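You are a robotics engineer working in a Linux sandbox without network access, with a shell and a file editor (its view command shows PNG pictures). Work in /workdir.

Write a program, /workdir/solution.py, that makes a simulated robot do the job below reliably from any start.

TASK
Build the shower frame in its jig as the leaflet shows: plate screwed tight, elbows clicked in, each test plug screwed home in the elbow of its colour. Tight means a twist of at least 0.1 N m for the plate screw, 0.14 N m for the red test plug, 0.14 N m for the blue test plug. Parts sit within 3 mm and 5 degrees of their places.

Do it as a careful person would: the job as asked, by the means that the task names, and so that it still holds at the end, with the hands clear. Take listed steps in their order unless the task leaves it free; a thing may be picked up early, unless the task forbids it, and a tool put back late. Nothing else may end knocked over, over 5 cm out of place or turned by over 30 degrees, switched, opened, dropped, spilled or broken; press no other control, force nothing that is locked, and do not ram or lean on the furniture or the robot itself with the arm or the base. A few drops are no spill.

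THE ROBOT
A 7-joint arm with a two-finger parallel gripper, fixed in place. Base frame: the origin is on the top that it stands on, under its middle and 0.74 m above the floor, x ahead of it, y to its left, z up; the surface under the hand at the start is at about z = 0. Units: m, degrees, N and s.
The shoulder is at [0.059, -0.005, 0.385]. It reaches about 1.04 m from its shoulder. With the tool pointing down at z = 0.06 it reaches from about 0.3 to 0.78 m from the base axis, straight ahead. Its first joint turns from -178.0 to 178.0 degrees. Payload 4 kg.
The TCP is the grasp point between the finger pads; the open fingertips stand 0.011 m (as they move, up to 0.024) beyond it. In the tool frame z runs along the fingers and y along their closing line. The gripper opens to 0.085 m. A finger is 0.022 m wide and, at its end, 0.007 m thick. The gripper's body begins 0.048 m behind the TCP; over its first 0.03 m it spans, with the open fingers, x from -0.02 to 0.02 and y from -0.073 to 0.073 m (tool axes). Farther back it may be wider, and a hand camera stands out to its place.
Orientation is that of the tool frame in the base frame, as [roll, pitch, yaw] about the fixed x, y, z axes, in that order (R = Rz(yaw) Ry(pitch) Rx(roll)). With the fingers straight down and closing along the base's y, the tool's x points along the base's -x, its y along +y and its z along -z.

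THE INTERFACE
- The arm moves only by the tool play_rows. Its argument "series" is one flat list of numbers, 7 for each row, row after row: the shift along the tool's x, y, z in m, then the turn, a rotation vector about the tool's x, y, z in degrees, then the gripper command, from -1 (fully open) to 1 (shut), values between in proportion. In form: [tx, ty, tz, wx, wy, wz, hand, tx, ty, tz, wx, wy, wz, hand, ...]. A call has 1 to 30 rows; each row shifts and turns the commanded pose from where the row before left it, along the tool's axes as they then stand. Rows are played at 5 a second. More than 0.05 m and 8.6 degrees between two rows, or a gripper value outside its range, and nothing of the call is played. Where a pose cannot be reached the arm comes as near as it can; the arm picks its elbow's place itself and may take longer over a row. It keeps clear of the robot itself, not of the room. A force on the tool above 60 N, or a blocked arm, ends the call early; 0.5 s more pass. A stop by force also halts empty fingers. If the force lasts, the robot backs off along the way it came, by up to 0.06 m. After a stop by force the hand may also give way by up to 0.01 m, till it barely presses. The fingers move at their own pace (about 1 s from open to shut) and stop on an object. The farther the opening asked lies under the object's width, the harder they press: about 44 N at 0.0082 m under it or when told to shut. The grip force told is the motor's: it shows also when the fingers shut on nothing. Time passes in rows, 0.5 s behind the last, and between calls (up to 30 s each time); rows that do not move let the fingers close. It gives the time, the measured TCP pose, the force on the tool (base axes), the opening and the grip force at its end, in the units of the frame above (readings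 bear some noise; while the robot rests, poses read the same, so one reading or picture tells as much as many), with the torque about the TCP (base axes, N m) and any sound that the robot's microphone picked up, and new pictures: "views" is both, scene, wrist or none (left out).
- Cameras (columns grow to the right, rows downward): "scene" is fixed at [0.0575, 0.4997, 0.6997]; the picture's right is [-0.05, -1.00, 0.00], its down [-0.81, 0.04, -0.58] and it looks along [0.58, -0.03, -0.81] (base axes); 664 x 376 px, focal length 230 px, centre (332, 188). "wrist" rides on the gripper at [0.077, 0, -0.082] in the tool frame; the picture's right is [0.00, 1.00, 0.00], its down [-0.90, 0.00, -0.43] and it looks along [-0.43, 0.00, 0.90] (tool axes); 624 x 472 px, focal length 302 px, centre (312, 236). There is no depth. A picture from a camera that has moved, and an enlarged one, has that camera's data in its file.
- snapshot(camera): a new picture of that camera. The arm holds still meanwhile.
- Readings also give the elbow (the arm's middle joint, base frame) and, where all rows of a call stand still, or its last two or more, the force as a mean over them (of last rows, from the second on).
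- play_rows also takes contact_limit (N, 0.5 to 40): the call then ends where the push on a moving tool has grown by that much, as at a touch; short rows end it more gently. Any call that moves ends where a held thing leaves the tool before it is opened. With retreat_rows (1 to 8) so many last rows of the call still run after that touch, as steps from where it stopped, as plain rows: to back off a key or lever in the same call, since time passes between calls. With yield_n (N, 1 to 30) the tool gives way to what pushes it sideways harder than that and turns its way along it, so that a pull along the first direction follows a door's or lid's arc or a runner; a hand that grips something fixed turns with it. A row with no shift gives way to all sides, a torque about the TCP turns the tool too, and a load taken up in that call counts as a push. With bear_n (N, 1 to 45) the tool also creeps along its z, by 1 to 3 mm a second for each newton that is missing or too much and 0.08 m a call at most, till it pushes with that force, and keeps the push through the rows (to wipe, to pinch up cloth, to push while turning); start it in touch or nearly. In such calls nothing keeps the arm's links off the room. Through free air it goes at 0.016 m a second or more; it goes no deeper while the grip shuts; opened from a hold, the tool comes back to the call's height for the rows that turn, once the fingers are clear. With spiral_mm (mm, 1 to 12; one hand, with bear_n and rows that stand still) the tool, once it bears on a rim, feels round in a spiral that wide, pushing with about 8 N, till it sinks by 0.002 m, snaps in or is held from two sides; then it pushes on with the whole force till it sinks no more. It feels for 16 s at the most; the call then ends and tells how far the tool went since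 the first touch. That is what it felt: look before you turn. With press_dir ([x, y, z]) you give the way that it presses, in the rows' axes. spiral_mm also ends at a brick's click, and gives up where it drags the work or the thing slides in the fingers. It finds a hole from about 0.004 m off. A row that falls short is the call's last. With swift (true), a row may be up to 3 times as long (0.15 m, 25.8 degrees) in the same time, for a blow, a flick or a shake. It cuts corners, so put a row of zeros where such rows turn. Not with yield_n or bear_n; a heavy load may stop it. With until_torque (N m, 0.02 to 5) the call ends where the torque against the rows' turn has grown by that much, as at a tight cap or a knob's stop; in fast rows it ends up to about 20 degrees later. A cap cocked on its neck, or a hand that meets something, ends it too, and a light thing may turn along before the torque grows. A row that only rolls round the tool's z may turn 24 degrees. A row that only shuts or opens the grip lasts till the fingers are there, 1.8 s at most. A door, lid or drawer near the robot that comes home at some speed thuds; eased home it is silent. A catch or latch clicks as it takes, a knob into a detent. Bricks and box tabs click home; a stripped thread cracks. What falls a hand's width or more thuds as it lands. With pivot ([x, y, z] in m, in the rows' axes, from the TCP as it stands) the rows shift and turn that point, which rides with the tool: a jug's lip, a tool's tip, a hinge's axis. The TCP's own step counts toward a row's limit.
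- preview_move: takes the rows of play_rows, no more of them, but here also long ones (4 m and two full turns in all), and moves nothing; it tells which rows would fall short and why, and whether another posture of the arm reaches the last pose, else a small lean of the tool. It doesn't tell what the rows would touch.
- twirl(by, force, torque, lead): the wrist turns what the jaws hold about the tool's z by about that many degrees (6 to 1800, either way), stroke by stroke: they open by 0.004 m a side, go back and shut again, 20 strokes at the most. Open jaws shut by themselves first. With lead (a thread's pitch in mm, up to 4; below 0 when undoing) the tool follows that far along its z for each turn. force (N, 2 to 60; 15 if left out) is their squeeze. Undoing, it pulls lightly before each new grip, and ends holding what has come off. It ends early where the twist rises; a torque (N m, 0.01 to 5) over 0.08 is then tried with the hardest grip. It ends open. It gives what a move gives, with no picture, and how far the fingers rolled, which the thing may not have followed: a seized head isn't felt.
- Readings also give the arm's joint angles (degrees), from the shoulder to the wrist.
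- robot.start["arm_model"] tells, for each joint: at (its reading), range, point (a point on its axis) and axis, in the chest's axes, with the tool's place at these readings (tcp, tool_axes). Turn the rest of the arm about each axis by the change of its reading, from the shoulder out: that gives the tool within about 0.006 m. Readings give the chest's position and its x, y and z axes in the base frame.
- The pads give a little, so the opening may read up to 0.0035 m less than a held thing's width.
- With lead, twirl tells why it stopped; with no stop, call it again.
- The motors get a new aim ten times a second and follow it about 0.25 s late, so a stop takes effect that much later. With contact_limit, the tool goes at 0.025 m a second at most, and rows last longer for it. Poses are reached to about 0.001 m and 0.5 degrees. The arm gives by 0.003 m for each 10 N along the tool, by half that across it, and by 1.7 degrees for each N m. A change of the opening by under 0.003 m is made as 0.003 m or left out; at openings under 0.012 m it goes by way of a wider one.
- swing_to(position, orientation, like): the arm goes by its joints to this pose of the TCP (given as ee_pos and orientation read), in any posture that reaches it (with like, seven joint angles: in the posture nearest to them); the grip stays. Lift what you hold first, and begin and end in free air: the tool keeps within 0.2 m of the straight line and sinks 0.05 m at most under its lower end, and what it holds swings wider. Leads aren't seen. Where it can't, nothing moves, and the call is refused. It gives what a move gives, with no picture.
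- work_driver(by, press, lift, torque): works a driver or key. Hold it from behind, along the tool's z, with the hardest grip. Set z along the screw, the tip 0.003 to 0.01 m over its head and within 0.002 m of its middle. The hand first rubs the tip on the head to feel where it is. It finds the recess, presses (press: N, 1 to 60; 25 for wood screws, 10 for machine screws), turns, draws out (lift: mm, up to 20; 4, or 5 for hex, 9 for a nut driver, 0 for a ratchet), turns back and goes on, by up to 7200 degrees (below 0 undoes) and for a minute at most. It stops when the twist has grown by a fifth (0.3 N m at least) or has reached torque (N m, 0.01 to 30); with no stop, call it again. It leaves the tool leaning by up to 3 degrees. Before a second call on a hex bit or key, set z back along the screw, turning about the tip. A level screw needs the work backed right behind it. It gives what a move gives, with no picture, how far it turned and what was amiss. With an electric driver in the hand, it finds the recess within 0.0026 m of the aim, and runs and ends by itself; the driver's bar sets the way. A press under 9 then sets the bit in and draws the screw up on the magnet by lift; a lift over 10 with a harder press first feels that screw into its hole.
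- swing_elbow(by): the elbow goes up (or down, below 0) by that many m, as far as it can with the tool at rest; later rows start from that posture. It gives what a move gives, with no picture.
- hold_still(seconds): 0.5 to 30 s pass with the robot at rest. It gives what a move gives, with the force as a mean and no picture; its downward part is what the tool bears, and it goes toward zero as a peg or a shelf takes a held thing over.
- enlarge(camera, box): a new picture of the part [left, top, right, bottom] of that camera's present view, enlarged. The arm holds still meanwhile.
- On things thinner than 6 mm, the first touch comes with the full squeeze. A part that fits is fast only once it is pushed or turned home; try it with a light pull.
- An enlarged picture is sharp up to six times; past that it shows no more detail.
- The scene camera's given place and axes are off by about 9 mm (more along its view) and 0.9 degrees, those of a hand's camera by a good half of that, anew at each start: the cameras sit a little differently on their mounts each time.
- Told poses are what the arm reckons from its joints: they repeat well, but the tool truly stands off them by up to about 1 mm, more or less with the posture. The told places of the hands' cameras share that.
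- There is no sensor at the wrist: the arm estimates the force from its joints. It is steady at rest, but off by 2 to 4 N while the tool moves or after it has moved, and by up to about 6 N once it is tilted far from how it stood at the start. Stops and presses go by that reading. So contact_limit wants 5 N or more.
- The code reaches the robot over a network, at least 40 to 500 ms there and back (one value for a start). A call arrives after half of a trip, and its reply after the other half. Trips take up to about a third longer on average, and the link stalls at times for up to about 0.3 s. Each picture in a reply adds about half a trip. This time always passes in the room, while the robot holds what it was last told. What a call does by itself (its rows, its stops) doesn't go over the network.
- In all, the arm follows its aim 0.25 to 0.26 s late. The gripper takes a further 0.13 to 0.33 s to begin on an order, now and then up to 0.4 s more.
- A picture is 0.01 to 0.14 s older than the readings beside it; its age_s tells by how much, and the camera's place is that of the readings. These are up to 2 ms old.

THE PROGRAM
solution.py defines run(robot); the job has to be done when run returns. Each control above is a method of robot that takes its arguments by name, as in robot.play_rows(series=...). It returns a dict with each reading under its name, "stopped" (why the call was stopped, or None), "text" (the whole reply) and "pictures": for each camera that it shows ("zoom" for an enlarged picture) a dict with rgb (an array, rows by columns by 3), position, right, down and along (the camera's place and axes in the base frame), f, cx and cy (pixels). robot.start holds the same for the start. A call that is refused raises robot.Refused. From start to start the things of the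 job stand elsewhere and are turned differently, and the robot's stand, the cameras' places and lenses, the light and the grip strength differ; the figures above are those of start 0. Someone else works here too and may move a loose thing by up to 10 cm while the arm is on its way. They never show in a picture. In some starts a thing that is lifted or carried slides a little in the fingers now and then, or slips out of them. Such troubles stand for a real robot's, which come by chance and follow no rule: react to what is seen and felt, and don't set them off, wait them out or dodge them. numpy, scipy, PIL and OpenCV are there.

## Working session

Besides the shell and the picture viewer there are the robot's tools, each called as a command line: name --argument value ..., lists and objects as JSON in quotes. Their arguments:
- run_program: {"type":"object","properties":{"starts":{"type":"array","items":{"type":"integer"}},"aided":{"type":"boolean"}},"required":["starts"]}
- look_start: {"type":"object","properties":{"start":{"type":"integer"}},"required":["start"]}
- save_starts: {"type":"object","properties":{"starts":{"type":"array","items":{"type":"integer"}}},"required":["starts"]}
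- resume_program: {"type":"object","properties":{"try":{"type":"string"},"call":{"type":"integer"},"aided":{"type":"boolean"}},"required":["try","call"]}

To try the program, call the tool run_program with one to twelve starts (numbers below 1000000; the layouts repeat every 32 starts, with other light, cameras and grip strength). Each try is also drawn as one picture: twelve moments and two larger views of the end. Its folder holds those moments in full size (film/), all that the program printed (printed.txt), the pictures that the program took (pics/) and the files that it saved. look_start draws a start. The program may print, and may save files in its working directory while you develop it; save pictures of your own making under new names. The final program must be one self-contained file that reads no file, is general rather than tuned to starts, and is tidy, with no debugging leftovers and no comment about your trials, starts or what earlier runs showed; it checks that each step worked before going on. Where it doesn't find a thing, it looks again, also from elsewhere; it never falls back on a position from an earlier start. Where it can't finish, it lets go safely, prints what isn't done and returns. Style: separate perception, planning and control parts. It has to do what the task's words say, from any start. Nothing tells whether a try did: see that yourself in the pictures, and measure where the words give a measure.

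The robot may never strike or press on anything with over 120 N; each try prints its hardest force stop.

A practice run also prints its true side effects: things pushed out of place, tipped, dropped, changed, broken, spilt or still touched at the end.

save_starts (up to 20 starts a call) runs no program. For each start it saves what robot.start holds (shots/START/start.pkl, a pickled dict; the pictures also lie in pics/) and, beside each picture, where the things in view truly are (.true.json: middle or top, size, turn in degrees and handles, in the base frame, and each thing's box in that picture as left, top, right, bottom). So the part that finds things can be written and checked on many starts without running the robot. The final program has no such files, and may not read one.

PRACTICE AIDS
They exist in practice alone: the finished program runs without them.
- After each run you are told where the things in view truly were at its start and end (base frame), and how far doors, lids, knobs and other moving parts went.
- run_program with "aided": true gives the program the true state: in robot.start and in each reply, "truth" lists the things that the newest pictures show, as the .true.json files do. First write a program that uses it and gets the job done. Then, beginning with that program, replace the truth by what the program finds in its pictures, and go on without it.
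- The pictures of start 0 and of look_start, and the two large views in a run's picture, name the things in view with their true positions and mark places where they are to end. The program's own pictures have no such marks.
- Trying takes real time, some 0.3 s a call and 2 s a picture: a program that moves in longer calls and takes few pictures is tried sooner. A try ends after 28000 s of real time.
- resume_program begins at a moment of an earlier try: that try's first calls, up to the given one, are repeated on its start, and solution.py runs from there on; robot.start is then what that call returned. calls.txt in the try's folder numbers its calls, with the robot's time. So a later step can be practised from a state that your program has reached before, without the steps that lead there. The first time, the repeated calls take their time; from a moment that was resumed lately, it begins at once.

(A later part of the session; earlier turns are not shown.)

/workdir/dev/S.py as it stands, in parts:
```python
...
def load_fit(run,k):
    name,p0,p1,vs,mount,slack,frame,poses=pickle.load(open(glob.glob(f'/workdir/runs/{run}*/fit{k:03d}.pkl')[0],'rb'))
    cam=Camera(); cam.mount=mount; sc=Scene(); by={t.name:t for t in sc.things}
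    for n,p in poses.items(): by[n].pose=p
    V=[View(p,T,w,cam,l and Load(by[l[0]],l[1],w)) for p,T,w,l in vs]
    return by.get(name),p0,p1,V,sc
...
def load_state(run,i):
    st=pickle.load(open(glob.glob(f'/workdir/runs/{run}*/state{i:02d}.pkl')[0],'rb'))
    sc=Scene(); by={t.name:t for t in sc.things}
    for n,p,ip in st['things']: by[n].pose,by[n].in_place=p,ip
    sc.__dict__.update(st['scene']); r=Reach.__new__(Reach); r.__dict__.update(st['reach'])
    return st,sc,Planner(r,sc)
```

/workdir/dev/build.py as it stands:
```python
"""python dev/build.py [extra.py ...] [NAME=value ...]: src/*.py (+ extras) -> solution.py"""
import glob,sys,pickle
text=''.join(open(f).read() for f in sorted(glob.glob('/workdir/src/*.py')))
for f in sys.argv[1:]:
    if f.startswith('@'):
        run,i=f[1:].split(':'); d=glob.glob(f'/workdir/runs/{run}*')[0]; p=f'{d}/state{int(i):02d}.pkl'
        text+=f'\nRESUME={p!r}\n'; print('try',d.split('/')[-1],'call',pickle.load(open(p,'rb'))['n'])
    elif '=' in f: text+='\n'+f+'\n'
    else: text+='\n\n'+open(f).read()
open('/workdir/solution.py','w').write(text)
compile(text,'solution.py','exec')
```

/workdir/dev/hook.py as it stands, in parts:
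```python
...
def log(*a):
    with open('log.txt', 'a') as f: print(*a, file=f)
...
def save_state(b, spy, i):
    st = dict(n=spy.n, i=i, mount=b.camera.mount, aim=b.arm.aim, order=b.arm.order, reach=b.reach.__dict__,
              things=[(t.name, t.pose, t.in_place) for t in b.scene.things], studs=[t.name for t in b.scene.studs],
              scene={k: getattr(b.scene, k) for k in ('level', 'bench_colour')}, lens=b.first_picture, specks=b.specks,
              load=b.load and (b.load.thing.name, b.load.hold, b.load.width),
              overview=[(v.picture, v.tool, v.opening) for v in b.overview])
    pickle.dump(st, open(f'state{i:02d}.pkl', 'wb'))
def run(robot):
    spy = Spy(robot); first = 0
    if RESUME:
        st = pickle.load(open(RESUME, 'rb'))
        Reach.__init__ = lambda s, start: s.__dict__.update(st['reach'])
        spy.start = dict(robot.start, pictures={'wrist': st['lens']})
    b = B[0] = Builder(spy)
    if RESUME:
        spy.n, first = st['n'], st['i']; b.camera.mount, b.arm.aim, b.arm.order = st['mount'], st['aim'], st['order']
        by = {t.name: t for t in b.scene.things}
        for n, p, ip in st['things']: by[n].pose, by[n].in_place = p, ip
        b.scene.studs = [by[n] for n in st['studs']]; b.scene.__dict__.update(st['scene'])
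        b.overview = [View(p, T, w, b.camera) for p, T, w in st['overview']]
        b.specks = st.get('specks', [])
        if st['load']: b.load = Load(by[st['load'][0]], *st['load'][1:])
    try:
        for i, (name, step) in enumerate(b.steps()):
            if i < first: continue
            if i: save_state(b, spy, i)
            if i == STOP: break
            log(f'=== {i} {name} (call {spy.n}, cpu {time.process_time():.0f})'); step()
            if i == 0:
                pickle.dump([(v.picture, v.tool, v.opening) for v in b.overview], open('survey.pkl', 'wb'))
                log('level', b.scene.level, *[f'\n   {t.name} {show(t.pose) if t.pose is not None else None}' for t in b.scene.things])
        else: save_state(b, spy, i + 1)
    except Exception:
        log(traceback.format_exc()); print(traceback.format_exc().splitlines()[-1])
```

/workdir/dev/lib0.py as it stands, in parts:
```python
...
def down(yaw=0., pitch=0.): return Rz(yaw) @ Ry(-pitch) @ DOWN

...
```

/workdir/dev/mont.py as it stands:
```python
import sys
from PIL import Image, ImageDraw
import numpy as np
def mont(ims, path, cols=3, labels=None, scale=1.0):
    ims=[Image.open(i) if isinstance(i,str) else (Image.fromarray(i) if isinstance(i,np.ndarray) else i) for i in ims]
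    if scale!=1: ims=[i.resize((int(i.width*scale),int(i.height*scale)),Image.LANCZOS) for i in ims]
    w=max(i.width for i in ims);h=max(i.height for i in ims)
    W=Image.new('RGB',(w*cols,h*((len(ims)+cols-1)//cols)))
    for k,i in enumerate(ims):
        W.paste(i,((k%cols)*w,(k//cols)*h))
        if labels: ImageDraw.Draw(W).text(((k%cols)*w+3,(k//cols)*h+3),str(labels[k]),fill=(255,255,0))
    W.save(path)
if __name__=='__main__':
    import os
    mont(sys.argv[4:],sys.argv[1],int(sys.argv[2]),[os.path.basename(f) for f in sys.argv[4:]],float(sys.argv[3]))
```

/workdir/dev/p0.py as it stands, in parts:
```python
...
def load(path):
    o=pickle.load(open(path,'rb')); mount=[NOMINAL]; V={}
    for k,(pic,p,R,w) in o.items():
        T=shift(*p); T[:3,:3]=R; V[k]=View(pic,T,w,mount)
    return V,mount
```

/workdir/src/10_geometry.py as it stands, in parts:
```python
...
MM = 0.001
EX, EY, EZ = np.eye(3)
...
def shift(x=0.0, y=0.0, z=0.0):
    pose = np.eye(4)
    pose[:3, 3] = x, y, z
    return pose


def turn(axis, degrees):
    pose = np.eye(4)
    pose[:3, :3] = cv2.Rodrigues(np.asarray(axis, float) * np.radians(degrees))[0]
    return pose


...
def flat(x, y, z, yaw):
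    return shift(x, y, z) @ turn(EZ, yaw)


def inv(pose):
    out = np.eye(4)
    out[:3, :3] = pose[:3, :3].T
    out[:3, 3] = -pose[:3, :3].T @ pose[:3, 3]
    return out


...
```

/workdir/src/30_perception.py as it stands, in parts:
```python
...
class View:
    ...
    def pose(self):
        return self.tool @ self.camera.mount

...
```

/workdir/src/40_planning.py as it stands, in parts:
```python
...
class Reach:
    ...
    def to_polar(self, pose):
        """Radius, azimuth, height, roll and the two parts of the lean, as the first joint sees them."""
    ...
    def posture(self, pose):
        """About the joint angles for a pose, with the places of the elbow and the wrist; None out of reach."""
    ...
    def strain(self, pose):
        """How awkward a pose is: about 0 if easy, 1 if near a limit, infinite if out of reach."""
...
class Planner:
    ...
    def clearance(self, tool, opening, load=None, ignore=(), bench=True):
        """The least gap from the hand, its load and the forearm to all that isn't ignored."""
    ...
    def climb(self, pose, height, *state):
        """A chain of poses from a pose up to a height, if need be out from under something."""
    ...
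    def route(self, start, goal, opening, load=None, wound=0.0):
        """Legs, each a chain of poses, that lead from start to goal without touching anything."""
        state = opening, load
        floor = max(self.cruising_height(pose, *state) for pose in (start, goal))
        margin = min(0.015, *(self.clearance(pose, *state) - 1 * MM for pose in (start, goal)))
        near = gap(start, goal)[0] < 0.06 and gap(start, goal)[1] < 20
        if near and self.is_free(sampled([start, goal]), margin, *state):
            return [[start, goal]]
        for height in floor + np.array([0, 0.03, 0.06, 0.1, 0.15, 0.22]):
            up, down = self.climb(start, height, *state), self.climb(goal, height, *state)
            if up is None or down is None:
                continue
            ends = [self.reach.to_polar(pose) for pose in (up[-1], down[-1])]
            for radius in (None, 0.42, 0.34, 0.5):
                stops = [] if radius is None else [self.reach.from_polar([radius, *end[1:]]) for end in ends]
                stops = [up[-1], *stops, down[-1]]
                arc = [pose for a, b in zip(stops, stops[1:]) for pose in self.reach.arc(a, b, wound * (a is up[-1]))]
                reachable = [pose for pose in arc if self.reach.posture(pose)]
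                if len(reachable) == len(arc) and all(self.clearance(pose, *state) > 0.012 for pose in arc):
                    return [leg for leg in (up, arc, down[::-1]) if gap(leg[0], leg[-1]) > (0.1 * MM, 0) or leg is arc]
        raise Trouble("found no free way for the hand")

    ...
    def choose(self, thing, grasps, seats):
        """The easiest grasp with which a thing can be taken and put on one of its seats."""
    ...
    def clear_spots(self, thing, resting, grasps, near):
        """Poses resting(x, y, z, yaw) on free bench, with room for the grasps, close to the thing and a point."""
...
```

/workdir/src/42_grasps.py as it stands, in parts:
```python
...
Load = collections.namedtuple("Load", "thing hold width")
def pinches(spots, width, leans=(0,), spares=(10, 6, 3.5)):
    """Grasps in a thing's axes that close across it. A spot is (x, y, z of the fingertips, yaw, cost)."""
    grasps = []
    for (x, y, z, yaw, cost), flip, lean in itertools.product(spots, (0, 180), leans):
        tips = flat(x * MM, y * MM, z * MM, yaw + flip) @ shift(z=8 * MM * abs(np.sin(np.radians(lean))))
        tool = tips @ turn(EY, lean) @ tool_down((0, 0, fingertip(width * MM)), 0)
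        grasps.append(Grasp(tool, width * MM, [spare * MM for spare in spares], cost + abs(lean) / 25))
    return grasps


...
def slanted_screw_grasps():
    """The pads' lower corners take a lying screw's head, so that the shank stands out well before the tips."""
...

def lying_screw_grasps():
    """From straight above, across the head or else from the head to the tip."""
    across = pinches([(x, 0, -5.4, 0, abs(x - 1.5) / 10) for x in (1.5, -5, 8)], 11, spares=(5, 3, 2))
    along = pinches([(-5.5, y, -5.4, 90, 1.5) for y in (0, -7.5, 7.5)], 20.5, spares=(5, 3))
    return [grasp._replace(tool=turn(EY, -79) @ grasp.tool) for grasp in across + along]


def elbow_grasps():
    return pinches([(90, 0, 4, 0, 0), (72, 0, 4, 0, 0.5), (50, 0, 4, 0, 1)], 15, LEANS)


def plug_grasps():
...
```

```bash
cd /workdir && python - <<'E'
import re
p='src/42_grasps.py'; s=open(p).read()
old=s[s.index('def lying_screw_grasps'):s.index('def elbow_grasps')]
new='''def lying_screw_grasps():
    """From above, across the head with the pads' lowest part, or else from the head to the tip."""
    across = pinches([(x, 0, -5.4, 0, abs(x - 1.5) / 10) for x in (1.5, -5, 8)], 11, spares=(5, 3, 2))
    for lean in (15, -15, 30, -30):
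        across += [grasp._replace(tool=grasp.tool @ shift(-5 * MM * np.sign(lean)) @ shift(z=0))
                   for grasp in pinches([(1.5, 0, -5.4, 0, 0)], 11, (lean,), (5, 3, 2))]
    along = pinches([(-5.5, y, -5.4, 90, 1.5) for y in (0, -7.5, 7.5)], 20.5, (0, 15, -15), (5, 3))
    return [grasp._replace(tool=turn(EY, -79) @ grasp.tool) for grasp in across + along]


'''
new=new.replace("grasp._replace(tool=grasp.tool @ shift(-5 * MM * np.sign(lean)) @ shift(z=0))\n                   for grasp in pinches([(1.5, 0, -5.4, 0, 0)], 11, (lean,), (5, 3, 2))]","XX").replace("        across += [XX","        across += pinches([(1.5, 0, -5.4, 0, 0)], 11, (lean,), (5, 3, 2))")
new='''def lying_screw_grasps():
    """From above, across the head or else from the head to the tip."""
    across = pinches([(x, 0, -5.4, 0, abs(x - 1.5) / 10) for x in (1.5, -5, 8)], 11, spares=(5, 3, 2))
    leaning = pinches([(1.5, 0, -5.4, 0, 0)], 11, (15, -15, 30, -30), (5, 3, 2))
    along = pinches([(-5.5, y, -5.4, 90, 1.5) for y in (0, -7.5, 7.5)], 20.5, (0, 15, -15), (5, 3))
    return [grasp._replace(tool=turn(EY, -79) @ grasp.tool) for grasp in across + leaning + along]


'''
s=s.replace(old,new)
s=s.replace('''        tips = flat(x * MM, y * MM, z * MM, yaw + flip) @ shift(z=8 * MM * abs(np.sin(np.radians(lean))))
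''','''        sine = np.sin(np.radians(lean))
        tips = flat(x * MM, y * MM, z * MM, yaw + flip) @ shift(-9 * MM * sine, 0, 8 * MM * abs(sine))
''')
open(p,'w').write(s)
E
cd dev && cat > t16.py <<'E'
from S import *
st,sc,pl=load_state('021',9)
th,p0,p1,V,_=load_fit('021',17)
s=sc.screws[1]; s.pose=p1
seats=pl.clear_spots(s, lying_screw, slanted_screw_grasps()[:1], sc.stand.middle)
t=time.time(); g,seat,o=pl.choose(s,lying_screw_grasps(),seats); print(time.time()-t,(s.pose@g.tool)[:3],seat[:3],o)
E
python t16.py; cd ..; python dev/build.py dev/hook.py @021_start0:9 STOP=14
```

```text
3.5360867977142334 [[-0.32 -0.94  0.09  0.57]
 [-0.91  0.33  0.24 -0.1 ]
 [-0.26  0.   -0.97  0.02]] [[-0.07  0.94 -0.34  0.57]
 [-0.18 -0.34 -0.92 -0.18]
 [-0.98  0.    0.19  0.  ]] 0.0305
try 021_start0 call 206
```

resume_program --try "021_start0" --call 206

```text
start 0: the program ran to its end; ended at 472 s after 57 calls; force stops 0; side effects: sf screw0 is still touched; picture: runs/022_start0/film.png
truly, at the start (base frame, m): housed stud middle [0.274, 0.603, 0.032], turned -19.0 degrees; housed stud middle [0.362, -0.053, 0.032], turned -180.0 degrees; drilled noggin middle [0.423, 0.498, 0.016], turned 1.0 degrees; clip noggin middle [0.234, 0.396, 0.029], turned 174.0 degrees; mixer plate middle [0.467, 0.235, 0.01], turned -97.0 degrees; plate screw middle [0.569, -0.085, 0.004], turned -20.0 degrees; red elbow tail middle [0.206, -0.218, 0.02], turned -88.0 degrees; red test plug middle [0.39, -0.211, 0.019], turned -92.0 degrees; plate screw middle [0.429, -0.133, 0.004], turned -22.0 degrees; blue elbow tail middle [0.214, -0.143, 0.02], turned -99.0 degrees; blue test plug middle [0.475, -0.167, 0.019], turned -16.0 degrees; leaflet middle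 [0.623, 0.16, 0.133], turned -90.0 degrees
truly, at the end (base frame, m): housed stud middle [0.296, 0.301, 0.047], turned 0.0 degrees; housed stud middle [0.296, 0.031, 0.047], turned 180.0 degrees; drilled noggin middle [0.357, 0.166, 0.062], turned 90.0 degrees; clip noggin middle [0.236, 0.166, 0.075], turned -90.0 degrees; mixer plate middle [0.357, 0.167, 0.088], turned -90.0 degrees; plate screw middle [0.48, -0.105, 0.016], turned -86.0 degrees; red elbow tail middle [0.206, -0.218, 0.02], turned -88.0 degrees; red test plug middle [0.39, -0.211, 0.019], turned -92.0 degrees; blue elbow tail middle [0.214, -0.143, 0.02], turned -99.0 degrees; blue test plug middle [0.475, -0.167, 0.019], turned -16.0 degrees; orange screwdriver middle [0.403, -0.315, 0.015], turned 5.0 degrees; leaflet middle [0.623, 0.16, 0.133], turned -90.0 degrees
<run_path>.Trouble: found no free way for the hand
```

```bash
cd /workdir && dev/L 022 9 | grep -v '^  File\|^    ' | cut -c1-200 | tail -36
```

```text
  #232 p 9  t404.2 [134.9,352.1,359.8] [-170.1,-7.8,-12.7] F[0.7,-0.8,-1.8] w84.7
  #234 p 26  t410.7 [367.5,-230.6,75.8] [-179.9,-0.1,-4.6] F[1.5,-0.8,0.1] w84.7
  #236 p 21  t416.6 [562.7,-109.7,77.3] [-179.8,-0.2,80.7] F[0.5,-2.0,-0.3] w84.7
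 fit2 <genexpr> second plate screw s0.57 n280 (563.9 -83.4 5.4 y160.46 t79.0) d[-0.95  1.73 -4.88][-20.09   0.     3.9 ]
 fit3 <genexpr> second plate screw s0.57 n280 (563.9 -83.4 5.4 y160.49 t79.0) d[-0.83  1.65 -4.27][-0.48  0.    0.09]
 fit4 <genexpr> second plate screw s0.57 n280 (563.9 -83.3 5.4 y160.54 t79.0) d[-0.72  1.35 -3.71][19.11 -0.   -3.71]
  #238 p 30  t432.4 [474.5,-69.5,97.5] [-178.5,14.5,-104.1] F[1.2,-1.2,-1.0] w84.7
  #239 p 9  t434.8 [568.0,-84.7,69.5] [-180.0,15.0,-109.5] F[-0.6,-0.9,0.7] w84.7
 fit5 refit second plate screw s0.69 n274 (564.1 -82.6 4.7 y161.21 t79.0) d[ 0.69 -0.75 -0.11][-0.71  0.    0.14]
  #241 p 1  t440.0 [568.0,-84.7,69.5] [-180.0,15.0,-109.5] F[-0.5,-0.9,0.7] w31.2
  #242 p 5  t441.6 [565.7,-94.9,47.6] [-179.9,15.0,-108.9] F[1.1,-1.3,0.6] w31.2
 fit6 refit second plate screw s0.07 n286 (563.6 -84.2 4.4 y156.94 t79.0) d[ 0.22  1.64 -0.07][ 4.19  0.   -0.81]
  #244 p 1  t443.3 [565.8,-95.0,47.8] [-179.9,15.0,-108.9] F[1.2,-1.3,0.6] w85.1
  #245 p 11  t446.1 [561.9,-84.2,178.6] [-180.0,-0.1,-99.2] F[1.0,-1.3,0.3] w85.1
  #247 p 12  t449.2 [564.8,-85.5,178.5] [-180.0,0.0,-39.4] F[0.2,-1.0,-0.1] w85.1
  #249 p 12  t452.4 [566.7,-83.5,177.7] [-180.0,-0.1,20.8] F[0.2,-1.6,-0.8] w85.1
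  #251 p 11  t455.4 [452.5,-118.1,76.5] [179.9,0.0,15.7] F[1.0,-1.0,0.0] w85.1
 fit7 <genexpr> second plate screw s0.57 n264 (475.2 -108.5 5.4 y-140.56 t79.0) d[-0.42 -1.12 -2.15][-19.09   0.     3.71]
 fit8 <genexpr> second plate screw s0.57 n264 (475.2 -108.5 5.4 y-140.48 t79.0) d[-0.53 -1.97 -2.72][ 0.47  0.   -0.09]
 fit9 <genexpr> second plate screw s0.57 n264 (475.2 -108.5 5.4 y-140.48 t79.0) d[-0.69 -2.59 -3.53][20.1   0.   -3.91]
  #253 p 13  t460.1 [468.2,-116.7,66.9] [179.9,0.0,39.5] F[0.9,-1.0,0.3] w85.1
 fit10 refit second plate screw s0.63 n258 (475.2 -108.6 5.0 y-141.37 t79.0) d[ 0.39  0.07 -0.06][ 0.8  -0.   -0.16]
  #255 p 1  t462.0 [468.3,-116.8,67.0] [179.9,0.1,39.5] F[0.9,-1.0,0.3] w20.7
  #256 p 5  t463.6 [474.2,-109.1,47.2] [-180.0,0.1,38.5] F[-0.4,-2.1,0.0] w20.7
 fit11 refit second plate screw s0.65 n279 (475.1 -108.4 5.1 y-140.66 t79.0) d[-0.15 -0.25  0.03][-0.7   0.    0.14]
  #258 p 4  t465.1 [474.2,-109.3,46.1] [180.0,0.1,39.0] F[0.5,-2.4,-0.6] w20.7
  #259 p 6 {cl9} t466.9 [473.4,-109.3,27.8] [180.0,0.1,39.5] F[1.6,-0.1,0.0] w20.7
  #260 p 7 {cl6} t468.7 [474.0,-109.7,24.1] [180.0,0.1,39.5] F[0.3,-0.3,0.7] w20.7 stopped in row 6: contact
  #261 p 1  t470.1 [474.1,-109.8,24.3] [180.0,0.1,39.5] F[0.5,0.0,0.8] w10.4
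  #262 p 5  t471.6 [474.0,-109.8,35.9] [179.9,0.1,39.5] F[0.7,-1.0,-1.0] w10.4
 fit12 weigh_up second plate screw s0.68 n197 (475.4 -108.7 16.8 y-140.21 t79.2) d[ 0.08  0.46 -0.14][-0.29  0.18 -0.01]
 fit13 weigh_up second plate screw s0.73 n196 (475.4 -108.7 16.8 y-140.22 t79.1) d[-0.01  0.01  0.01][-0.  -0.1 -0. ]
Traceback (most recent call last):
<run_path>.Trouble: found no free way for the hand
```

```bash
cd /workdir && python - <<'E'
p='dev/hook.py'; s=open(p).read()
s=s.replace("        log(traceback.format_exc()); print","        save_state(b, spy, 99); log(traceback.format_exc()); print")
open(p,'w').write(s)
E
cd dev && cat > t16.py <<'E'
from S import *
st,sc,pl=load_state('022',9)
th,p0,p1,V,_=load_fit('022',2)
s=sc.screws[1]; s.pose=p1
seats=pl.clear_spots(s, lying_screw, slanted_screw_grasps()[:1], sc.stand.middle)
th,p0,p1,V,_=load_fit('022',10); s.pose=p1
g,seat,o=pl.choose(s,lying_screw_grasps(),seats); print(seat[:3])
th,p0,p1,V,_=load_fit('022',13); load=Load(s,inv(V[0].tool)@p1,0.0104); start=V[0].tool; goal=shift(z=0.02)@seat@inv(load.hold)
print(pl.reach.strain(goal),pl.reach.to_polar(goal),pl.reach.to_polar(start),pl.clearance(goal,0.0104,load),pl.clearance(start,0.0104,load))
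print(pl.climb(start,0.12,0.0104,load) is None,pl.climb(goal,0.12,0.0104,load) is None)
try: print(len(pl.route(start,goal,0.0104,load,50)))
except Trouble as e: print(e)
E
python t16.py; grep -A30 Traceback ../runs/022*/log.txt | grep -v '\^' | tail -12
```

```text
[[-0.17 -0.5  -0.85  0.33]
 [ 0.1  -0.87  0.49 -0.47]
 [-0.98  0.    0.19  0.  ]]
0.0 [  0.54 -60.09   0.04  29.96  -0.15   0.12] [  0.43 -14.85   0.04  54.35  -0.14  -0.02] 0.009449411226205795 0.012133979020015716
False False
found no free way for the hand
  File "solution.py", line 1674, in <lambda>
    ("stand 2", lambda: self.stand_screw(scene.screws[1])),
  File "solution.py", line 1591, in stand_screw
    self.move_screw_clear(screw)
  File "solution.py", line 1575, in move_screw_clear
    self.travel(shift(z=0.02) @ seat @ inv(self.load.hold))
  File "solution.py", line 1253, in travel
    legs = self.planner.route(arm.aim, goal, arm.opening, self.load, joints[4] + joints[6])
  File "solution.py", line 1014, in route
    raise Trouble("found no free way for the hand")
<run_path>.Trouble: found no free way for the hand
```

```bash
cd /workdir && python - <<'E'
p='src/40_planning.py'; s=open(p).read()
s=s.replace('''            ends = [self.reach.to_polar(pose) for pose in (up[-1], down[-1])]
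''','''            ends = [self.reach.to_polar(pose) for pose in (up[-1], down[-1])]
            room = np.clip(min(self.clearance(leg[-1], *state) for leg in (up, down)) - 2 * MM, 4 * MM, 0.012)
''')
s=s.replace('''                reachable = [pose for pose in arc if self.reach.posture(pose)]
                if len(reachable) == len(arc) and all(self.clearance(pose, *state) > 0.012 for pose in arc):
''','''                if all(self.reach.posture(pose) for pose in arc) and all(self.clearance(pose, *state) > room for pose in arc):
''')
open(p,'w').write(s)
E
python dev/build.py dev/hook.py @021_start0:9 STOP=14
```

```text
try 021_start0 call 206
```

resume_program --try "021_start0" --call 206

```text
start 0: the program ran to its end; ended at 1064 s after 170 calls; force stops 1, the hardest at 60 N; side effects: none; picture: runs/023_start0/film.png
truly, at the start (base frame, m): housed stud middle [0.274, 0.603, 0.032], turned -19.0 degrees; housed stud middle [0.362, -0.053, 0.032], turned -180.0 degrees; drilled noggin middle [0.423, 0.498, 0.016], turned 1.0 degrees; clip noggin middle [0.234, 0.396, 0.029], turned 174.0 degrees; mixer plate middle [0.467, 0.235, 0.01], turned -97.0 degrees; plate screw middle [0.569, -0.085, 0.004], turned -20.0 degrees; red elbow tail middle [0.206, -0.218, 0.02], turned -88.0 degrees; red test plug middle [0.39, -0.211, 0.019], turned -92.0 degrees; plate screw middle [0.429, -0.133, 0.004], turned -22.0 degrees; blue elbow tail middle [0.214, -0.143, 0.02], turned -99.0 degrees; blue test plug middle [0.475, -0.167, 0.019], turned -16.0 degrees; leaflet middle [0.623, 0.16, 0.133], turned -90.0 degrees
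truly, at the end (base frame, m): housed stud middle [0.295, 0.301, 0.047], turned 0.0 degrees; housed stud middle [0.295, 0.031, 0.047], turned 180.0 degrees; drilled noggin middle [0.354, 0.166, 0.062], turned 90.0 degrees; clip noggin middle [0.235, 0.166, 0.075], turned -90.0 degrees; mixer plate middle [0.354, 0.166, 0.087], turned -93.0 degrees; plate screw middle [0.354, 0.141, 0.075], turned -80.0 degrees; red elbow tail middle [0.276, 0.241, 0.101], turned -90.0 degrees; red test plug middle [0.39, -0.211, 0.019], turned -92.0 degrees; plate screw middle [0.354, 0.191, 0.075], turned 57.0 degrees; blue elbow tail middle [0.214, -0.143, 0.02], turned -99.0 degrees; blue test plug middle [0.475, -0.167, 0.019], turned -16.0 degrees; leaflet middle [0.623, 0.16, 0.133], turned -90.0 degrees
```

```bash
cd /workdir && dev/L 023 11 | grep -v '^  File\|^    ' | cut -c1-330
```

```text
=== 11 tighten 1 (call 302,cpu 17)
  #303 p 1  t543.2 [357.3,142.0,158.7] [-179.9,-0.1,-0.1] F[1.2,-0.7,0.0] w16.3
  #304 p 6  t545.0 [356.1,191.7,127.3] [-179.9,-0.1,-0.1] F[0.8,-0.9,0.1] w16.3
 fit25 refit first plate screw s0.80 n230 (356.1 191.4 87.8 y-90.14 t0.0) d[-0.23 -0.68  0.65][0. 0. 0.]
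  #306 p 5  t546.7 [356.3,191.6,112.3] [-179.9,-0.1,-0.1] F[1.4,-0.8,-0.5] w16.3
  #307 twirl 0 {'by': np.float64(1080.0),'lead': np.float64(1.25),'torque': 0.18} t582.8 [355.9,192.1,113.6] [-180.0,-0.3,-9.8] F[-0.6,-0.9,-0.3] w0.0 fingers rolled: 370.0 strokes: 3 stopped: the grip shut on nothing
 fit26 refit first plate screw s0.00 n0 (356.1 191.4 87.8 y-90.14 t0.0) d[0. 0. 0.][0. 0. 0.]
  #309 p 4  t584.2 [355.9,190.9,112.2] [-180.0,-0.3,-9.8] F[1.2,-2.1,-0.6] w16.7
  #310 twirl 0 {'by': np.float64(1080.0),'lead': np.float64(1.25),'torque': 0.18} t655.3 [356.3,191.1,108.5] [179.9,0.1,163.9] F[0.2,-2.0,-0.8] w13.1 fingers rolled: 663.0 strokes: 5
 fit27 refit first plate screw s0.79 n220 (356.0 191.2 84.4 y-90.14 t0.0) d[ 0.24 -0.09 -3.43][0. 0. 0.]
  #312 p 4  t656.8 [355.3,191.2,108.2] [179.9,0.1,163.9] F[0.5,-1.8,-0.5] w17.3
  #313 p 4  t658.2 [356.2,191.1,108.3] [179.9,0.1,163.9] F[-0.2,-1.5,-0.4] w17.3
  #314 twirl 0 {'by': np.float64(582.6642995418227),'lead': np.float64(1.0568438229849164),'torque': 0.18} t714.0 [355.8,190.9,106.3] [179.9,0.1,-59.2] F[0.5,-1.4,0.1] w16.7 fingers rolled: 583.0 strokes: 5
 fit28 refit first plate screw s0.77 n216 (355.9 190.8 81.8 y-90.14 t0.0) d[ 0.44 -0.16 -2.61][0. 0. 0.]
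  #316 p 4  t715.5 [355.8,190.9,106.3] [179.9,0.1,-59.2] F[0.5,-1.4,0.1] w16.7
  #317 twirl 0 {'by': np.float64(540.0),'lead': np.float64(0.02),'torque': 0.18} t748.0 [356.8,190.9,108.9] [180.0,0.4,-132.4] F[1.3,-2.6,8.3] w0.0 stops so far: 1,the hardest at 60 N stopped: the force on the tool passed its limit at 60 N (the readings are from after the stop); the commanded pose is now the measured one fingers
 fit29 refit first plate screw s0.00 n0 (355.9 190.8 81.8 y-90.14 t0.0) d[0. 0. 0.][0. 0. 0.]
  #319 p 4  t749.9 [355.8,192.5,105.9] [179.8,-0.1,-132.1] F[1.0,1.6,7.0] w18.4 stops so far: 1,the hardest at 60 N
  #320 p 4  t751.3 [356.4,191.7,106.3] [179.9,-0.1,-132.1] F[1.9,1.3,7.0] w18.1 stops so far: 1,the hardest at 60 N
  #321 twirl 0 {'by': np.float64(540.0),'lead': np.float64(0.02),'torque': 0.18} t753.1 [355.9,190.0,109.1] [-179.8,-0.4,-132.1] F[1.8,-1.6,-0.2] w0.0 stops so far: 1,the hardest at 60 N fingers rolled: 0.0 strokes: 0 stopped: the grip shut on nothing
 fit30 refit first plate screw s0.00 n0 (355.9 190.8 81.8 y-90.14 t0.0) d[0. 0. 0.][0. 0. 0.]
  #323 p 4  t754.6 [356.2,192.0,106.6] [179.9,0.0,-132.2] F[1.3,-0.8,-0.6] w16.7 stops so far: 1,the hardest at 60 N
  #324 twirl 0 {'by': np.float64(540.0),'lead': np.float64(0.02),'torque': 0.18} t779.8 [355.0,190.8,106.0] [-179.9,0.0,-12.4] F[0.0,-1.4,-1.2] w17.3 stops so far: 1,the hardest at 60 N fingers rolled: 106.0 strokes: 3 stopped: the twist at the wrist rose to the torque asked for
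 fit31 refit first plate screw s0.83 n218 (355.6 190.8 82.1 y-90.14 t0.0) d[-0.02 -0.31  0.33][0. 0. 0.]
  #326 p 7  t781.9 [355.3,190.5,146.0] [-179.9,0.0,-12.4] F[1.0,-0.4,-0.7] w17.3 stops so far: 1,the hardest at 60 N
=== 12 tighten 2 (call 326,cpu 18)
  #327 p 6  t783.6 [356.3,141.2,126.5] [180.0,0.1,0.0] F[0.6,-0.5,0.7] w17.3 stops so far: 1,the hardest at 60 N
 fit32 refit second plate screw s0.79 n234 (355.5 140.9 88.3 y-90.14 t0.0) d[ 0.09 -1.02  1.09][ 0.  0. -0.]
  #329 p 5  t785.4 [355.9,141.1,112.4] [180.0,0.1,0.0] F[1.6,-1.2,0.8] w17.3 stops so far: 1,the hardest at 60 N
  #330 twirl 0 {'by': np.float64(1080.0),'lead': np.float64(1.25),'torque': 0.18} t805.2 [354.0,141.0,114.3] [180.0,0.3,-56.8] F[-1.3,-1.8,-0.4] w0.0 stops so far: 1,the hardest at 60 N fingers rolled: 93.0 strokes: 2 stopped: the grip shut on nothing
 fit33 refit second plate screw s0.00 n0 (355.5 140.9 88.3 y-90.14 t0.0) d[0. 0. 0.][0. 0. 0.]
  #332 p 4  t806.7 [355.7,140.9,112.2] [180.0,0.3,-56.8] F[1.2,-2.0,0.3] w16.7 stops so far: 1,the hardest at 60 N
  #333 twirl 0 {'by': np.float64(1080.0),'lead': np.float64(1.25),'torque': 0.18} t868.9 [355.0,140.2,109.0] [179.8,0.7,152.9] F[1.3,-1.4,-1.1] w17.3 stops so far: 1,the hardest at 60 N fingers rolled: 870.0 strokes: 6
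 fit34 refit second plate screw s0.82 n216 (355.0 140.3 83.8 y-90.14 t0.0) d[ 0.66 -0.51 -4.49][0. 0. 0.]
  #335 p 4  t870.4 [355.4,141.0,107.9] [-179.8,-0.2,152.9] F[0.7,-1.0,-0.1] w17.3 stops so far: 1,the hardest at 60 N
  #336 twirl 0 {'by': np.float64(540.0),'lead': np.float64(0.8736762330455727),'torque': 0.18} t925.5 [355.3,140.3,107.1] [179.7,0.5,-27.4] F[0.9,-0.7,-0.5] w16.0 stops so far: 1,the hardest at 60 N fingers rolled: 540.0 strokes: 5
 fit35 refit second plate screw s0.84 n215 (355.3 140.2 82.3 y-90.14 t0.0) d[ 0.09  0.32 -1.49][0. 0. 0.]
  #338 p 4  t927.0 [355.9,141.6,106.4] [179.9,0.1,-27.4] F[0.4,-1.2,0.0] w16.0 stops so far: 1,the hardest at 60 N
  #339 p 4  t928.3 [355.7,140.5,106.5] [179.9,0.1,-27.4] F[0.6,-1.7,-0.3] w16.0 stops so far: 1,the hardest at 60 N
  #340 twirl 0 {'by': np.float64(540.0),'lead': np.float64(0.02),'torque': 0.18} t983.9 [355.1,140.4,105.2] [-180.0,0.2,-27.5] F[1.0,-1.6,-0.3] w16.0 stops so far: 1,the hardest at 60 N fingers rolled: 540.0 strokes: 6
 fit36 refit second plate screw s0.81 n215 (355.6 140.2 80.8 y-90.14 t0.0) d[ 0.03  0.27 -1.52][0. 0. 0.]
  #342 p 4  t985.4 [355.6,141.3,106.7] [-179.8,-0.2,-27.5] F[0.1,-1.9,0.1] w16.0 stops so far: 1,the hardest at 60 N
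  #343 twirl 0 {'by': np.float64(540.0),'lead': np.float64(0.07367623304557758),'torque': 0.18} t1006.4 [355.1,141.3,105.8] [-179.6,-0.1,-109.9] F[-1.6,-1.8,0.2] w16.0 stops so far: 1,the hardest at 60 N fingers rolled: 69.0 strokes: 3 stopped: the twist at the wrist rose to the torque asked for
 fit37 refit second plate screw s0.73 n218 (355.4 140.4 81.5 y-90.14 t0.0) d[-0.2  -0.15  0.76][0. 0. 0.]
  #345 p 7  t1008.5 [355.5,141.5,146.0] [-179.5,-0.1,-109.9] F[-0.1,0.3,-0.7] w16.0 stops so far: 1,the hardest at 60 N
=== 13 red elbow (call 345,cpu 18)
  #346 p 1  t1010.5 [355.5,141.4,145.7] [-179.5,-0.1,-109.9] F[-0.2,0.2,-0.8] w85.1 stops so far: 1,the hardest at 60 N
  #347 p 11  t1013.3 [346.8,181.4,191.4] [-179.8,0.0,-60.9] F[-0.6,-0.5,0.0] w85.1 stops so far: 1,the hardest at 60 N
 fit38 refit mixer plate s0.43 n865 (355.1 165.7 75.1 y-91.00 t0.2) d[ 0.65 -1.43 -0.13][-0.    0.   -0.86]
  #349 p 15  t1017.2 [252.9,-219.0,158.1] [-180.0,11.9,2.0] F[0.2,-0.6,0.1] w85.1 stops so far: 1,the hardest at 60 N
 fit39 refit red elbow s0.81 n408 (286.5 -216.0 -1.2 y-178.17 t0.0) d[ 0.6  -0.12 -0.15][0.   0.   0.09]
  #351 p 1  t1019.0 [253.0,-219.0,158.2] [-180.0,11.9,2.0] F[0.2,-0.6,0.0] w34.8 stops so far: 1,the hardest at 60 N
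  #352 p 9  t1021.4 [199.3,-219.1,76.0] [-180.0,11.9,2.0] F[0.4,-2.0,-0.3] w34.8 stops so far: 1,the hardest at 60 N
 fit40 refit red elbow s0.76 n323 (286.5 -216.0 -0.6 y-178.16 t0.0) d[-0.02  0.04  0.56][0.   0.   0.01]
  #354 p 4  t1022.9 [199.4,-219.2,76.1] [-180.0,11.9,2.0] F[0.5,-1.9,-0.2] w34.8 stops so far: 1,the hardest at 60 N
  #355 p 12 {cl9} t1025.9 [199.5,-218.4,28.4] [-180.0,11.9,2.0] F[0.8,-2.1,-0.1] w34.8 stops so far: 1,the hardest at 60 N
  #356 p 1  t1027.2 [200.4,-218.6,28.7] [180.0,11.9,1.5] F[0.6,-1.2,-0.7] w14.8 stops so far: 1,the hardest at 60 N
  #357 p 5  t1028.8 [199.7,-218.5,40.5] [180.0,11.9,1.5] F[0.5,-0.6,-2.5] w14.8 stops so far: 1,the hardest at 60 N
 fit41 weigh_up red elbow s0.84 n221 (285.9 -216.3 11.6 y-178.50 t0.2) d[-0.11  0.35  0.4 ][ 0.18  0.04 -0.34]
 fit42 weigh_up red elbow s0.88 n221 (286.0 -216.3 11.8 y-178.51 t0.2) d[-0.1   0.03  0.18][ 0.04  0.05 -0.01]
  #359 p 30  t1036.1 [468.3,100.6,141.4] [-179.1,7.7,0.8] F[1.0,-1.5,-2.3] w14.8 stops so far: 1,the hardest at 60 N
  #360 p 18  t1040.3 [271.6,240.2,139.4] [-179.6,12.1,0.0] F[0.7,-1.6,-2.6] w14.8 stops so far: 1,the hardest at 60 N
 fit43 weigh_up red elbow s0.83 n222 (357.9 240.5 110.5 y180.00 t0.6) d[-0.06 -0.3   0.11][-0.44  0.    0.09]
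 fit44 weigh_up red elbow s0.86 n223 (358.0 240.6 110.7 y-180.00 t0.7) d[-0.08 -0.06  0.16][-0.08  0.04  0.01]
  #362 p 6  t1042.2 [270.2,241.1,122.2] [179.9,12.2,-0.1] F[1.1,-0.8,-1.5] w14.8 stops so far: 1,the hardest at 60 N
  #363 p 12 {cl8} t1045.2 [270.9,241.5,109.8] [179.5,11.6,-0.1] F[2.9,-1.2,2.5] w14.8 stops so far: 1,the hardest at 60 N
left [1.19 0.83 0.61]
  #365 p 7  t1047.3 [270.8,241.5,109.7] [179.6,11.6,-0.1] F[2.0,-1.7,10.3] w14.8 stops so far: 1,the hardest at 60 N
left [1.09 0.85 0.51]
  #366 p 7  t1049.2 [270.9,241.5,109.7] [179.7,11.7,-0.1] F[1.4,-2.5,18.1] w14.8 stops so far: 1,the hardest at 60 N
left [1.14 0.87 0.36]
  #367 p 7  t1051.2 [270.9,241.6,109.6] [179.7,11.9,-0.1] F[1.1,-2.9,25.8] w14.8 stops so far: 1,the hardest at 60 N
left [ 1.04  0.97 -0.04]
  #368 p 7  t1053.2 [271.1,241.2,109.2] [179.7,12.1,-0.1] F[0.5,-3.5,32.5] w14.8 stops so far: 1,the hardest at 60 N
left [ 1.14  0.57 -0.74]
  #369 p 7  t1055.1 [271.0,241.5,106.4] [179.7,12.0,-0.1] F[-0.5,-3.8,33.0] w14.8 stops so far: 1,the hardest at 60 N
left [ 1.09  0.87 -3.39]
  #371 p 5  t1056.8 [270.9,241.3,106.4] [179.7,12.0,-0.2] F[1.9,-0.9,18.3] w14.8 stops so far: 1,the hardest at 60 N
  #372 p 1  t1058.8 [270.9,241.0,106.6] [179.7,12.0,-0.1] F[0.2,-2.6,0.6] w24.9 stops so far: 1,the hardest at 60 N
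  #373 p 5  t1060.4 [269.1,239.6,149.4] [179.8,12.0,-0.1] F[1.4,-0.4,-0.3] w24.9 stops so far: 1,the hardest at 60 N
  #374 p 1  t1062.2 [269.2,239.6,149.2] [179.8,12.0,-0.1] F[1.4,-0.5,-0.6] w85.1 stops so far: 1,the hardest at 60 N
  #375 p 7  t1064.2 [323.1,239.2,237.8] [179.5,12.3,-0.2] F[-0.1,-0.6,-0.2] w85.1 stops so far: 1,the hardest at 60 N
 fit45 refit red elbow s0.82 n407 (356.6 241.6 79.6 y-179.82 t0.0) d[ 0.75 -0.37  1.78][-0.    0.    0.23]
```

View /workdir/runs/023_start0/film.png

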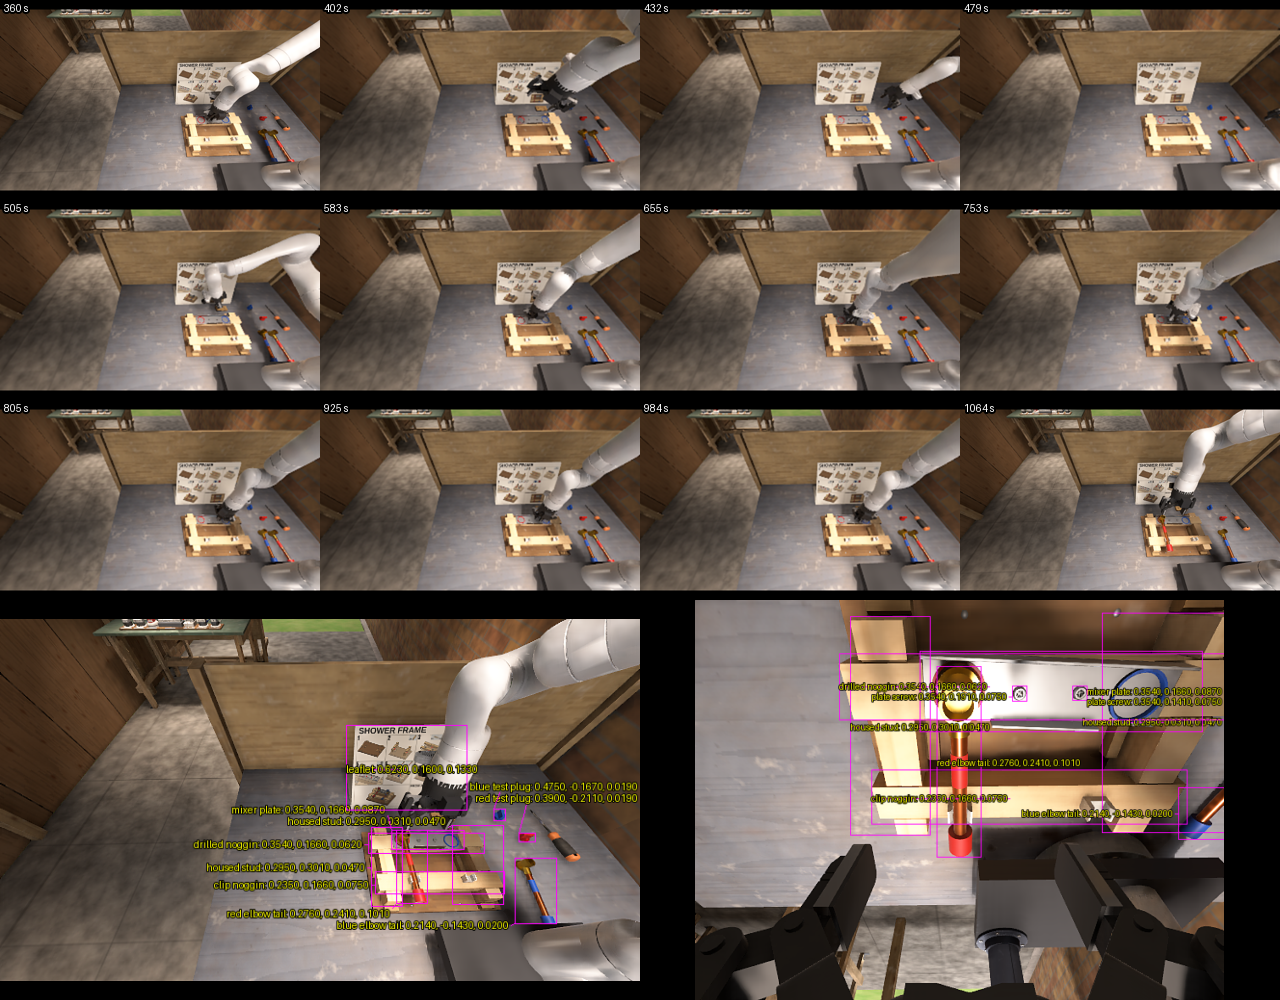

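```bash
cd /workdir && grep -n '#317\|#369\|#368\|#307\|#310' runs/023*/log.txt | cut -c1-900; cat dev/F.py; sed -n '305,320p' runs/023*/calls.txt | cut -c1-200; ls runs/023*/pics | tail -30 | tr '\n' ' '
```

```text
96:  #307 twirl 0 {'by': np.float64(1080.0), 'lead': np.float64(1.25), 'torque': 0.18} t582.8 [355.9, 192.1, 113.6] [-180.0, -0.3, -9.8] F[-0.6, -0.9, -0.3] T[0.25, -0.05, 0.04] w0.0 q[30, 37, -5, 125, 10, 18, -52] ez0.72 fingers rolled: 370.0 strokes: 3 stopped: the grip shut on nothing
99:  #310 twirl 0 {'by': np.float64(1080.0), 'lead': np.float64(1.25), 'torque': 0.18} t655.3 [356.3, 191.1, 108.5] [179.9, 0.1, 163.9] F[0.2, -2.0, -0.8] T[0.25, 0.04, 0.09] w13.1 q[66, 46, 47, 126, -63, 36, -167] ez0.67 fingers rolled: 663.0 strokes: 5
106:  #317 twirl 0 {'by': np.float64(540.0), 'lead': np.float64(0.02), 'torque': 0.18} t748.0 [356.8, 190.9, 108.9] [180.0, 0.4, -132.4] F[1.3, -2.6, 8.3] T[0.29, 0.12, 0.2] w0.0 q[57, 42, 35, 126, -54, 28, -112] ez0.70 stops so far: 1, the hardest at 60 N stopped: the force on the tool passed its limit at 60 N (the readings are from after the stop); the commanded pose is now the measured one fingers rolled: 425.0 strokes: 4
164:  #368 play_rows 7  t1053.2 [271.1, 241.2, 109.2] [179.7, 12.1, -0.1] F[0.5, -3.5, 32.5] T[0.28, 0.1, 0.09] w14.8 q[43, 39, 2, 122, -18, 29, -24] ez0.71 stops so far: 1, the hardest at 60 N
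166:  #369 play_rows 7  t1055.1 [271.0, 241.5, 106.4] [179.7, 12.0, -0.1] F[-0.5, -3.8, 33.0] T[0.3, 0.02, 0.12] w14.8 q[42, 40, 2, 122, -19, 29, -24] ez0.71 stops so far: 1, the hardest at 60 N
from S import *
ims=[]
for a in sys.argv[2:]:
    th,p0,p1,V,sc=load_fit(sys.argv[1],int(a))
    ims+=[overlay(v,[(th.shape,p1)],sc.bodies(th)) for v in V]
grid(ims,2 if len(ims)<5 else 3,600 if len(ims)<5 else 420)
305 545.1 s enlarge
306 546.7 s play_rows
307 582.8 s twirl
308 582.9 s enlarge
309 584.2 s play_rows
310 655.3 s twirl
311 655.4 s enlarge
312 656.8 s play_rows
313 658.2 s play_rows
314 714.0 s twirl
315 714.0 s enlarge
316 715.5 s play_rows
317 748.0 s twirl
318 748.1 s enlarge
319 749.9 s play_rows
320 751.3 s play_rows
376_zoom.json 376_zoom.png 379_zoom.json 379_zoom.png 383_zoom.json 383_zoom.png 387_zoom.json 387_zoom.png 391_zoom.json 391_zoom.png 396_zoom.json 396_zoom.png 399_zoom.json 399_zoom.png 403_wrist.json 403_wrist.png 405_wrist.json 405_wrist.png 408_wrist.json 408_wrist.png 413_wrist.json 413_wrist.png 417_wrist.json 417_wrist.png 420_wrist.json 420_wrist.png 426_wrist.json 426_wrist.png 432_wrist.json 432_wrist.png 
```

```bash
cd /workdir && grep -il 'click\|sound\|thud' runs/*/log.txt runs/*/printed.txt; grep -ih 'click\|sound\|thud' runs/*/log.txt runs/*/printed.txt | cut -c1-300 | head; ls runs; ls runs/001*/ runs/001*/pics runs/002*/pics | head -70 | tr '\n' ' '
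```

```text
003_start5
004_start0
005_start0
006_start0
006_start2
007_start0
008_start0
009_start32
009_start34
009_start36
009_start53
010_start38
010_start42
010_start56
010_start62
010_start64
010_start66
011_start0
012_start0
013_start0
014_start0
015_start0
015_start2
015_start5
016_start0
016_start2
017_start0
018_start0
019_start0
020_start0
021_start0
022_start0
023_start0ls: cannot access 'runs/001*/': No such file or directory
ls: cannot access 'runs/001*/pics': No such file or directory
ls: cannot access 'runs/002*/pics': No such file or directory
```

```bash
cd /workdir && ls runs/003*/pics runs/004*/pics | tr '\n' ' ' | sed 's/[0-9]*_[a-z]*\.json//g' | cut -c1-900; cat dev/e1.py | head -30; cat dev/mont.py; cat dev/e9.py
```

```text
runs/003_start5/pics:  000_scene.png  000_wrist.png  runs/004_start0/pics:  000_scene.png  000_wrist.png  003_wrist.png  004_zoom.png  005_zoom.png  006_zoom.png  007_zoom.png  008_zoom.png  009_zoom.png  010_zoom.png  011_zoom.png  012_zoom.png  013_zoom.png  016_wrist.png  018_wrist.png  021_wrist.png 
def run(robot):
    a = Arm(robot)
    a.go([0.40,0.16,0.36], down(0,0))
    a.look([0.66,0.16,0.16], 0, 60, 0.45)
    d=a.snap(); print(d['text']); print(d.keys())
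    d=a.zoom([156,60,468,296]); print(d['text']); print({k:(v if k!='rgb' else v.shape) for k,v in d['pictures']['zoom'].items()})
    for j in range(3):
        for i in range(3):
            a.zoom([150+i*105,60+j*80,150+i*105+120,60+j*80+90])
    for y in (0.16,-0.15,0.48):
        a.look([0.36,y,0.0], 0, 10, 0.5)
        d=a.snap()
    print(d.get('truth'))
import sys
from PIL import Image, ImageDraw
import numpy as np
def mont(ims, path, cols=3, labels=None, scale=1.0):
    ims=[Image.open(i) if isinstance(i,str) else (Image.fromarray(i) if isinstance(i,np.ndarray) else i) for i in ims]
    if scale!=1: ims=[i.resize((int(i.width*scale),int(i.height*scale)),Image.LANCZOS) for i in ims]
    w=max(i.width for i in ims);h=max(i.height for i in ims)
    W=Image.new('RGB',(w*cols,h*((len(ims)+cols-1)//cols)))
    for k,i in enumerate(ims):
        W.paste(i,((k%cols)*w,(k//cols)*h))
        if labels: ImageDraw.Draw(W).text(((k%cols)*w+3,(k//cols)*h+3),str(labels[k]),fill=(255,255,0))
    W.save(path)
if __name__=='__main__':
    import os
    mont(sys.argv[4:],sys.argv[1],int(sys.argv[2]),[os.path.basename(f) for f in sys.argv[4:]],float(sys.argv[3]))
def steps(self):
    scene, arm = self.scene, self.arm
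    screw = scene.screws[0]
    def roll(deg, rate=20, **o):
        n = int(np.ceil(abs(deg) / rate)); a = arm.aim
        return arm.follow([a @ turn(EZ, deg * (k + 1) / n) for k in range(n)], 1, **o)
    def height():
        v = self.look(screw.middle + np.vstack([np.eye(3), -np.eye(3)]) * 0.02)
        screw.pose = fit(screw.shape, screw.pose, [v], (0.1 * MM, 0.1 * MM, 3 * MM, 0, 0, 0)).pose
    def tw():
        self.load = None
        screw.pose = flat(356.6 * MM, 190.5 * MM, 87 * MM, 0)
        arm.aim = tool_down((356.6 * MM, 190.7 * MM, arm.aim[2, 3]), heading(arm.aim[:3, 0]))
        log(arm.reply['text'])
        roll(150, until_torque=0.1)
        arm.grip(19 * MM); height()
        arm.move(shift(z=-6 * MM) @ arm.aim, 0.0015, contact_limit=6)
        z = arm.pose[2, 3]; arm.move(shift(z=1.7 * MM) @ arm.aim, 0.002, 1)
        for k in range(7):
            roll(-300); arm.grip(0)
            ok = roll(300, until_torque=0.06)
            if not ok: break
            arm.grip(19 * MM); height()
        for k in range(5):
            roll(5, 5)
        arm.grip(19 * MM); height()
    return [('x', None)] * 10 + [('twirl', tw)]
Builder.steps = steps
```

```bash
cd /workdir && python dev/mont.py /tmp/a.png 2 0.8 runs/004_start0/pics/004_zoom.png runs/004_start0/pics/008_zoom.png runs/004_start0/pics/009_zoom.png runs/004_start0/pics/010_zoom.png runs/023_start0/pics/420_wrist.png runs/023_start0/pics/426_wrist.png
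```

```text
(no output)
```

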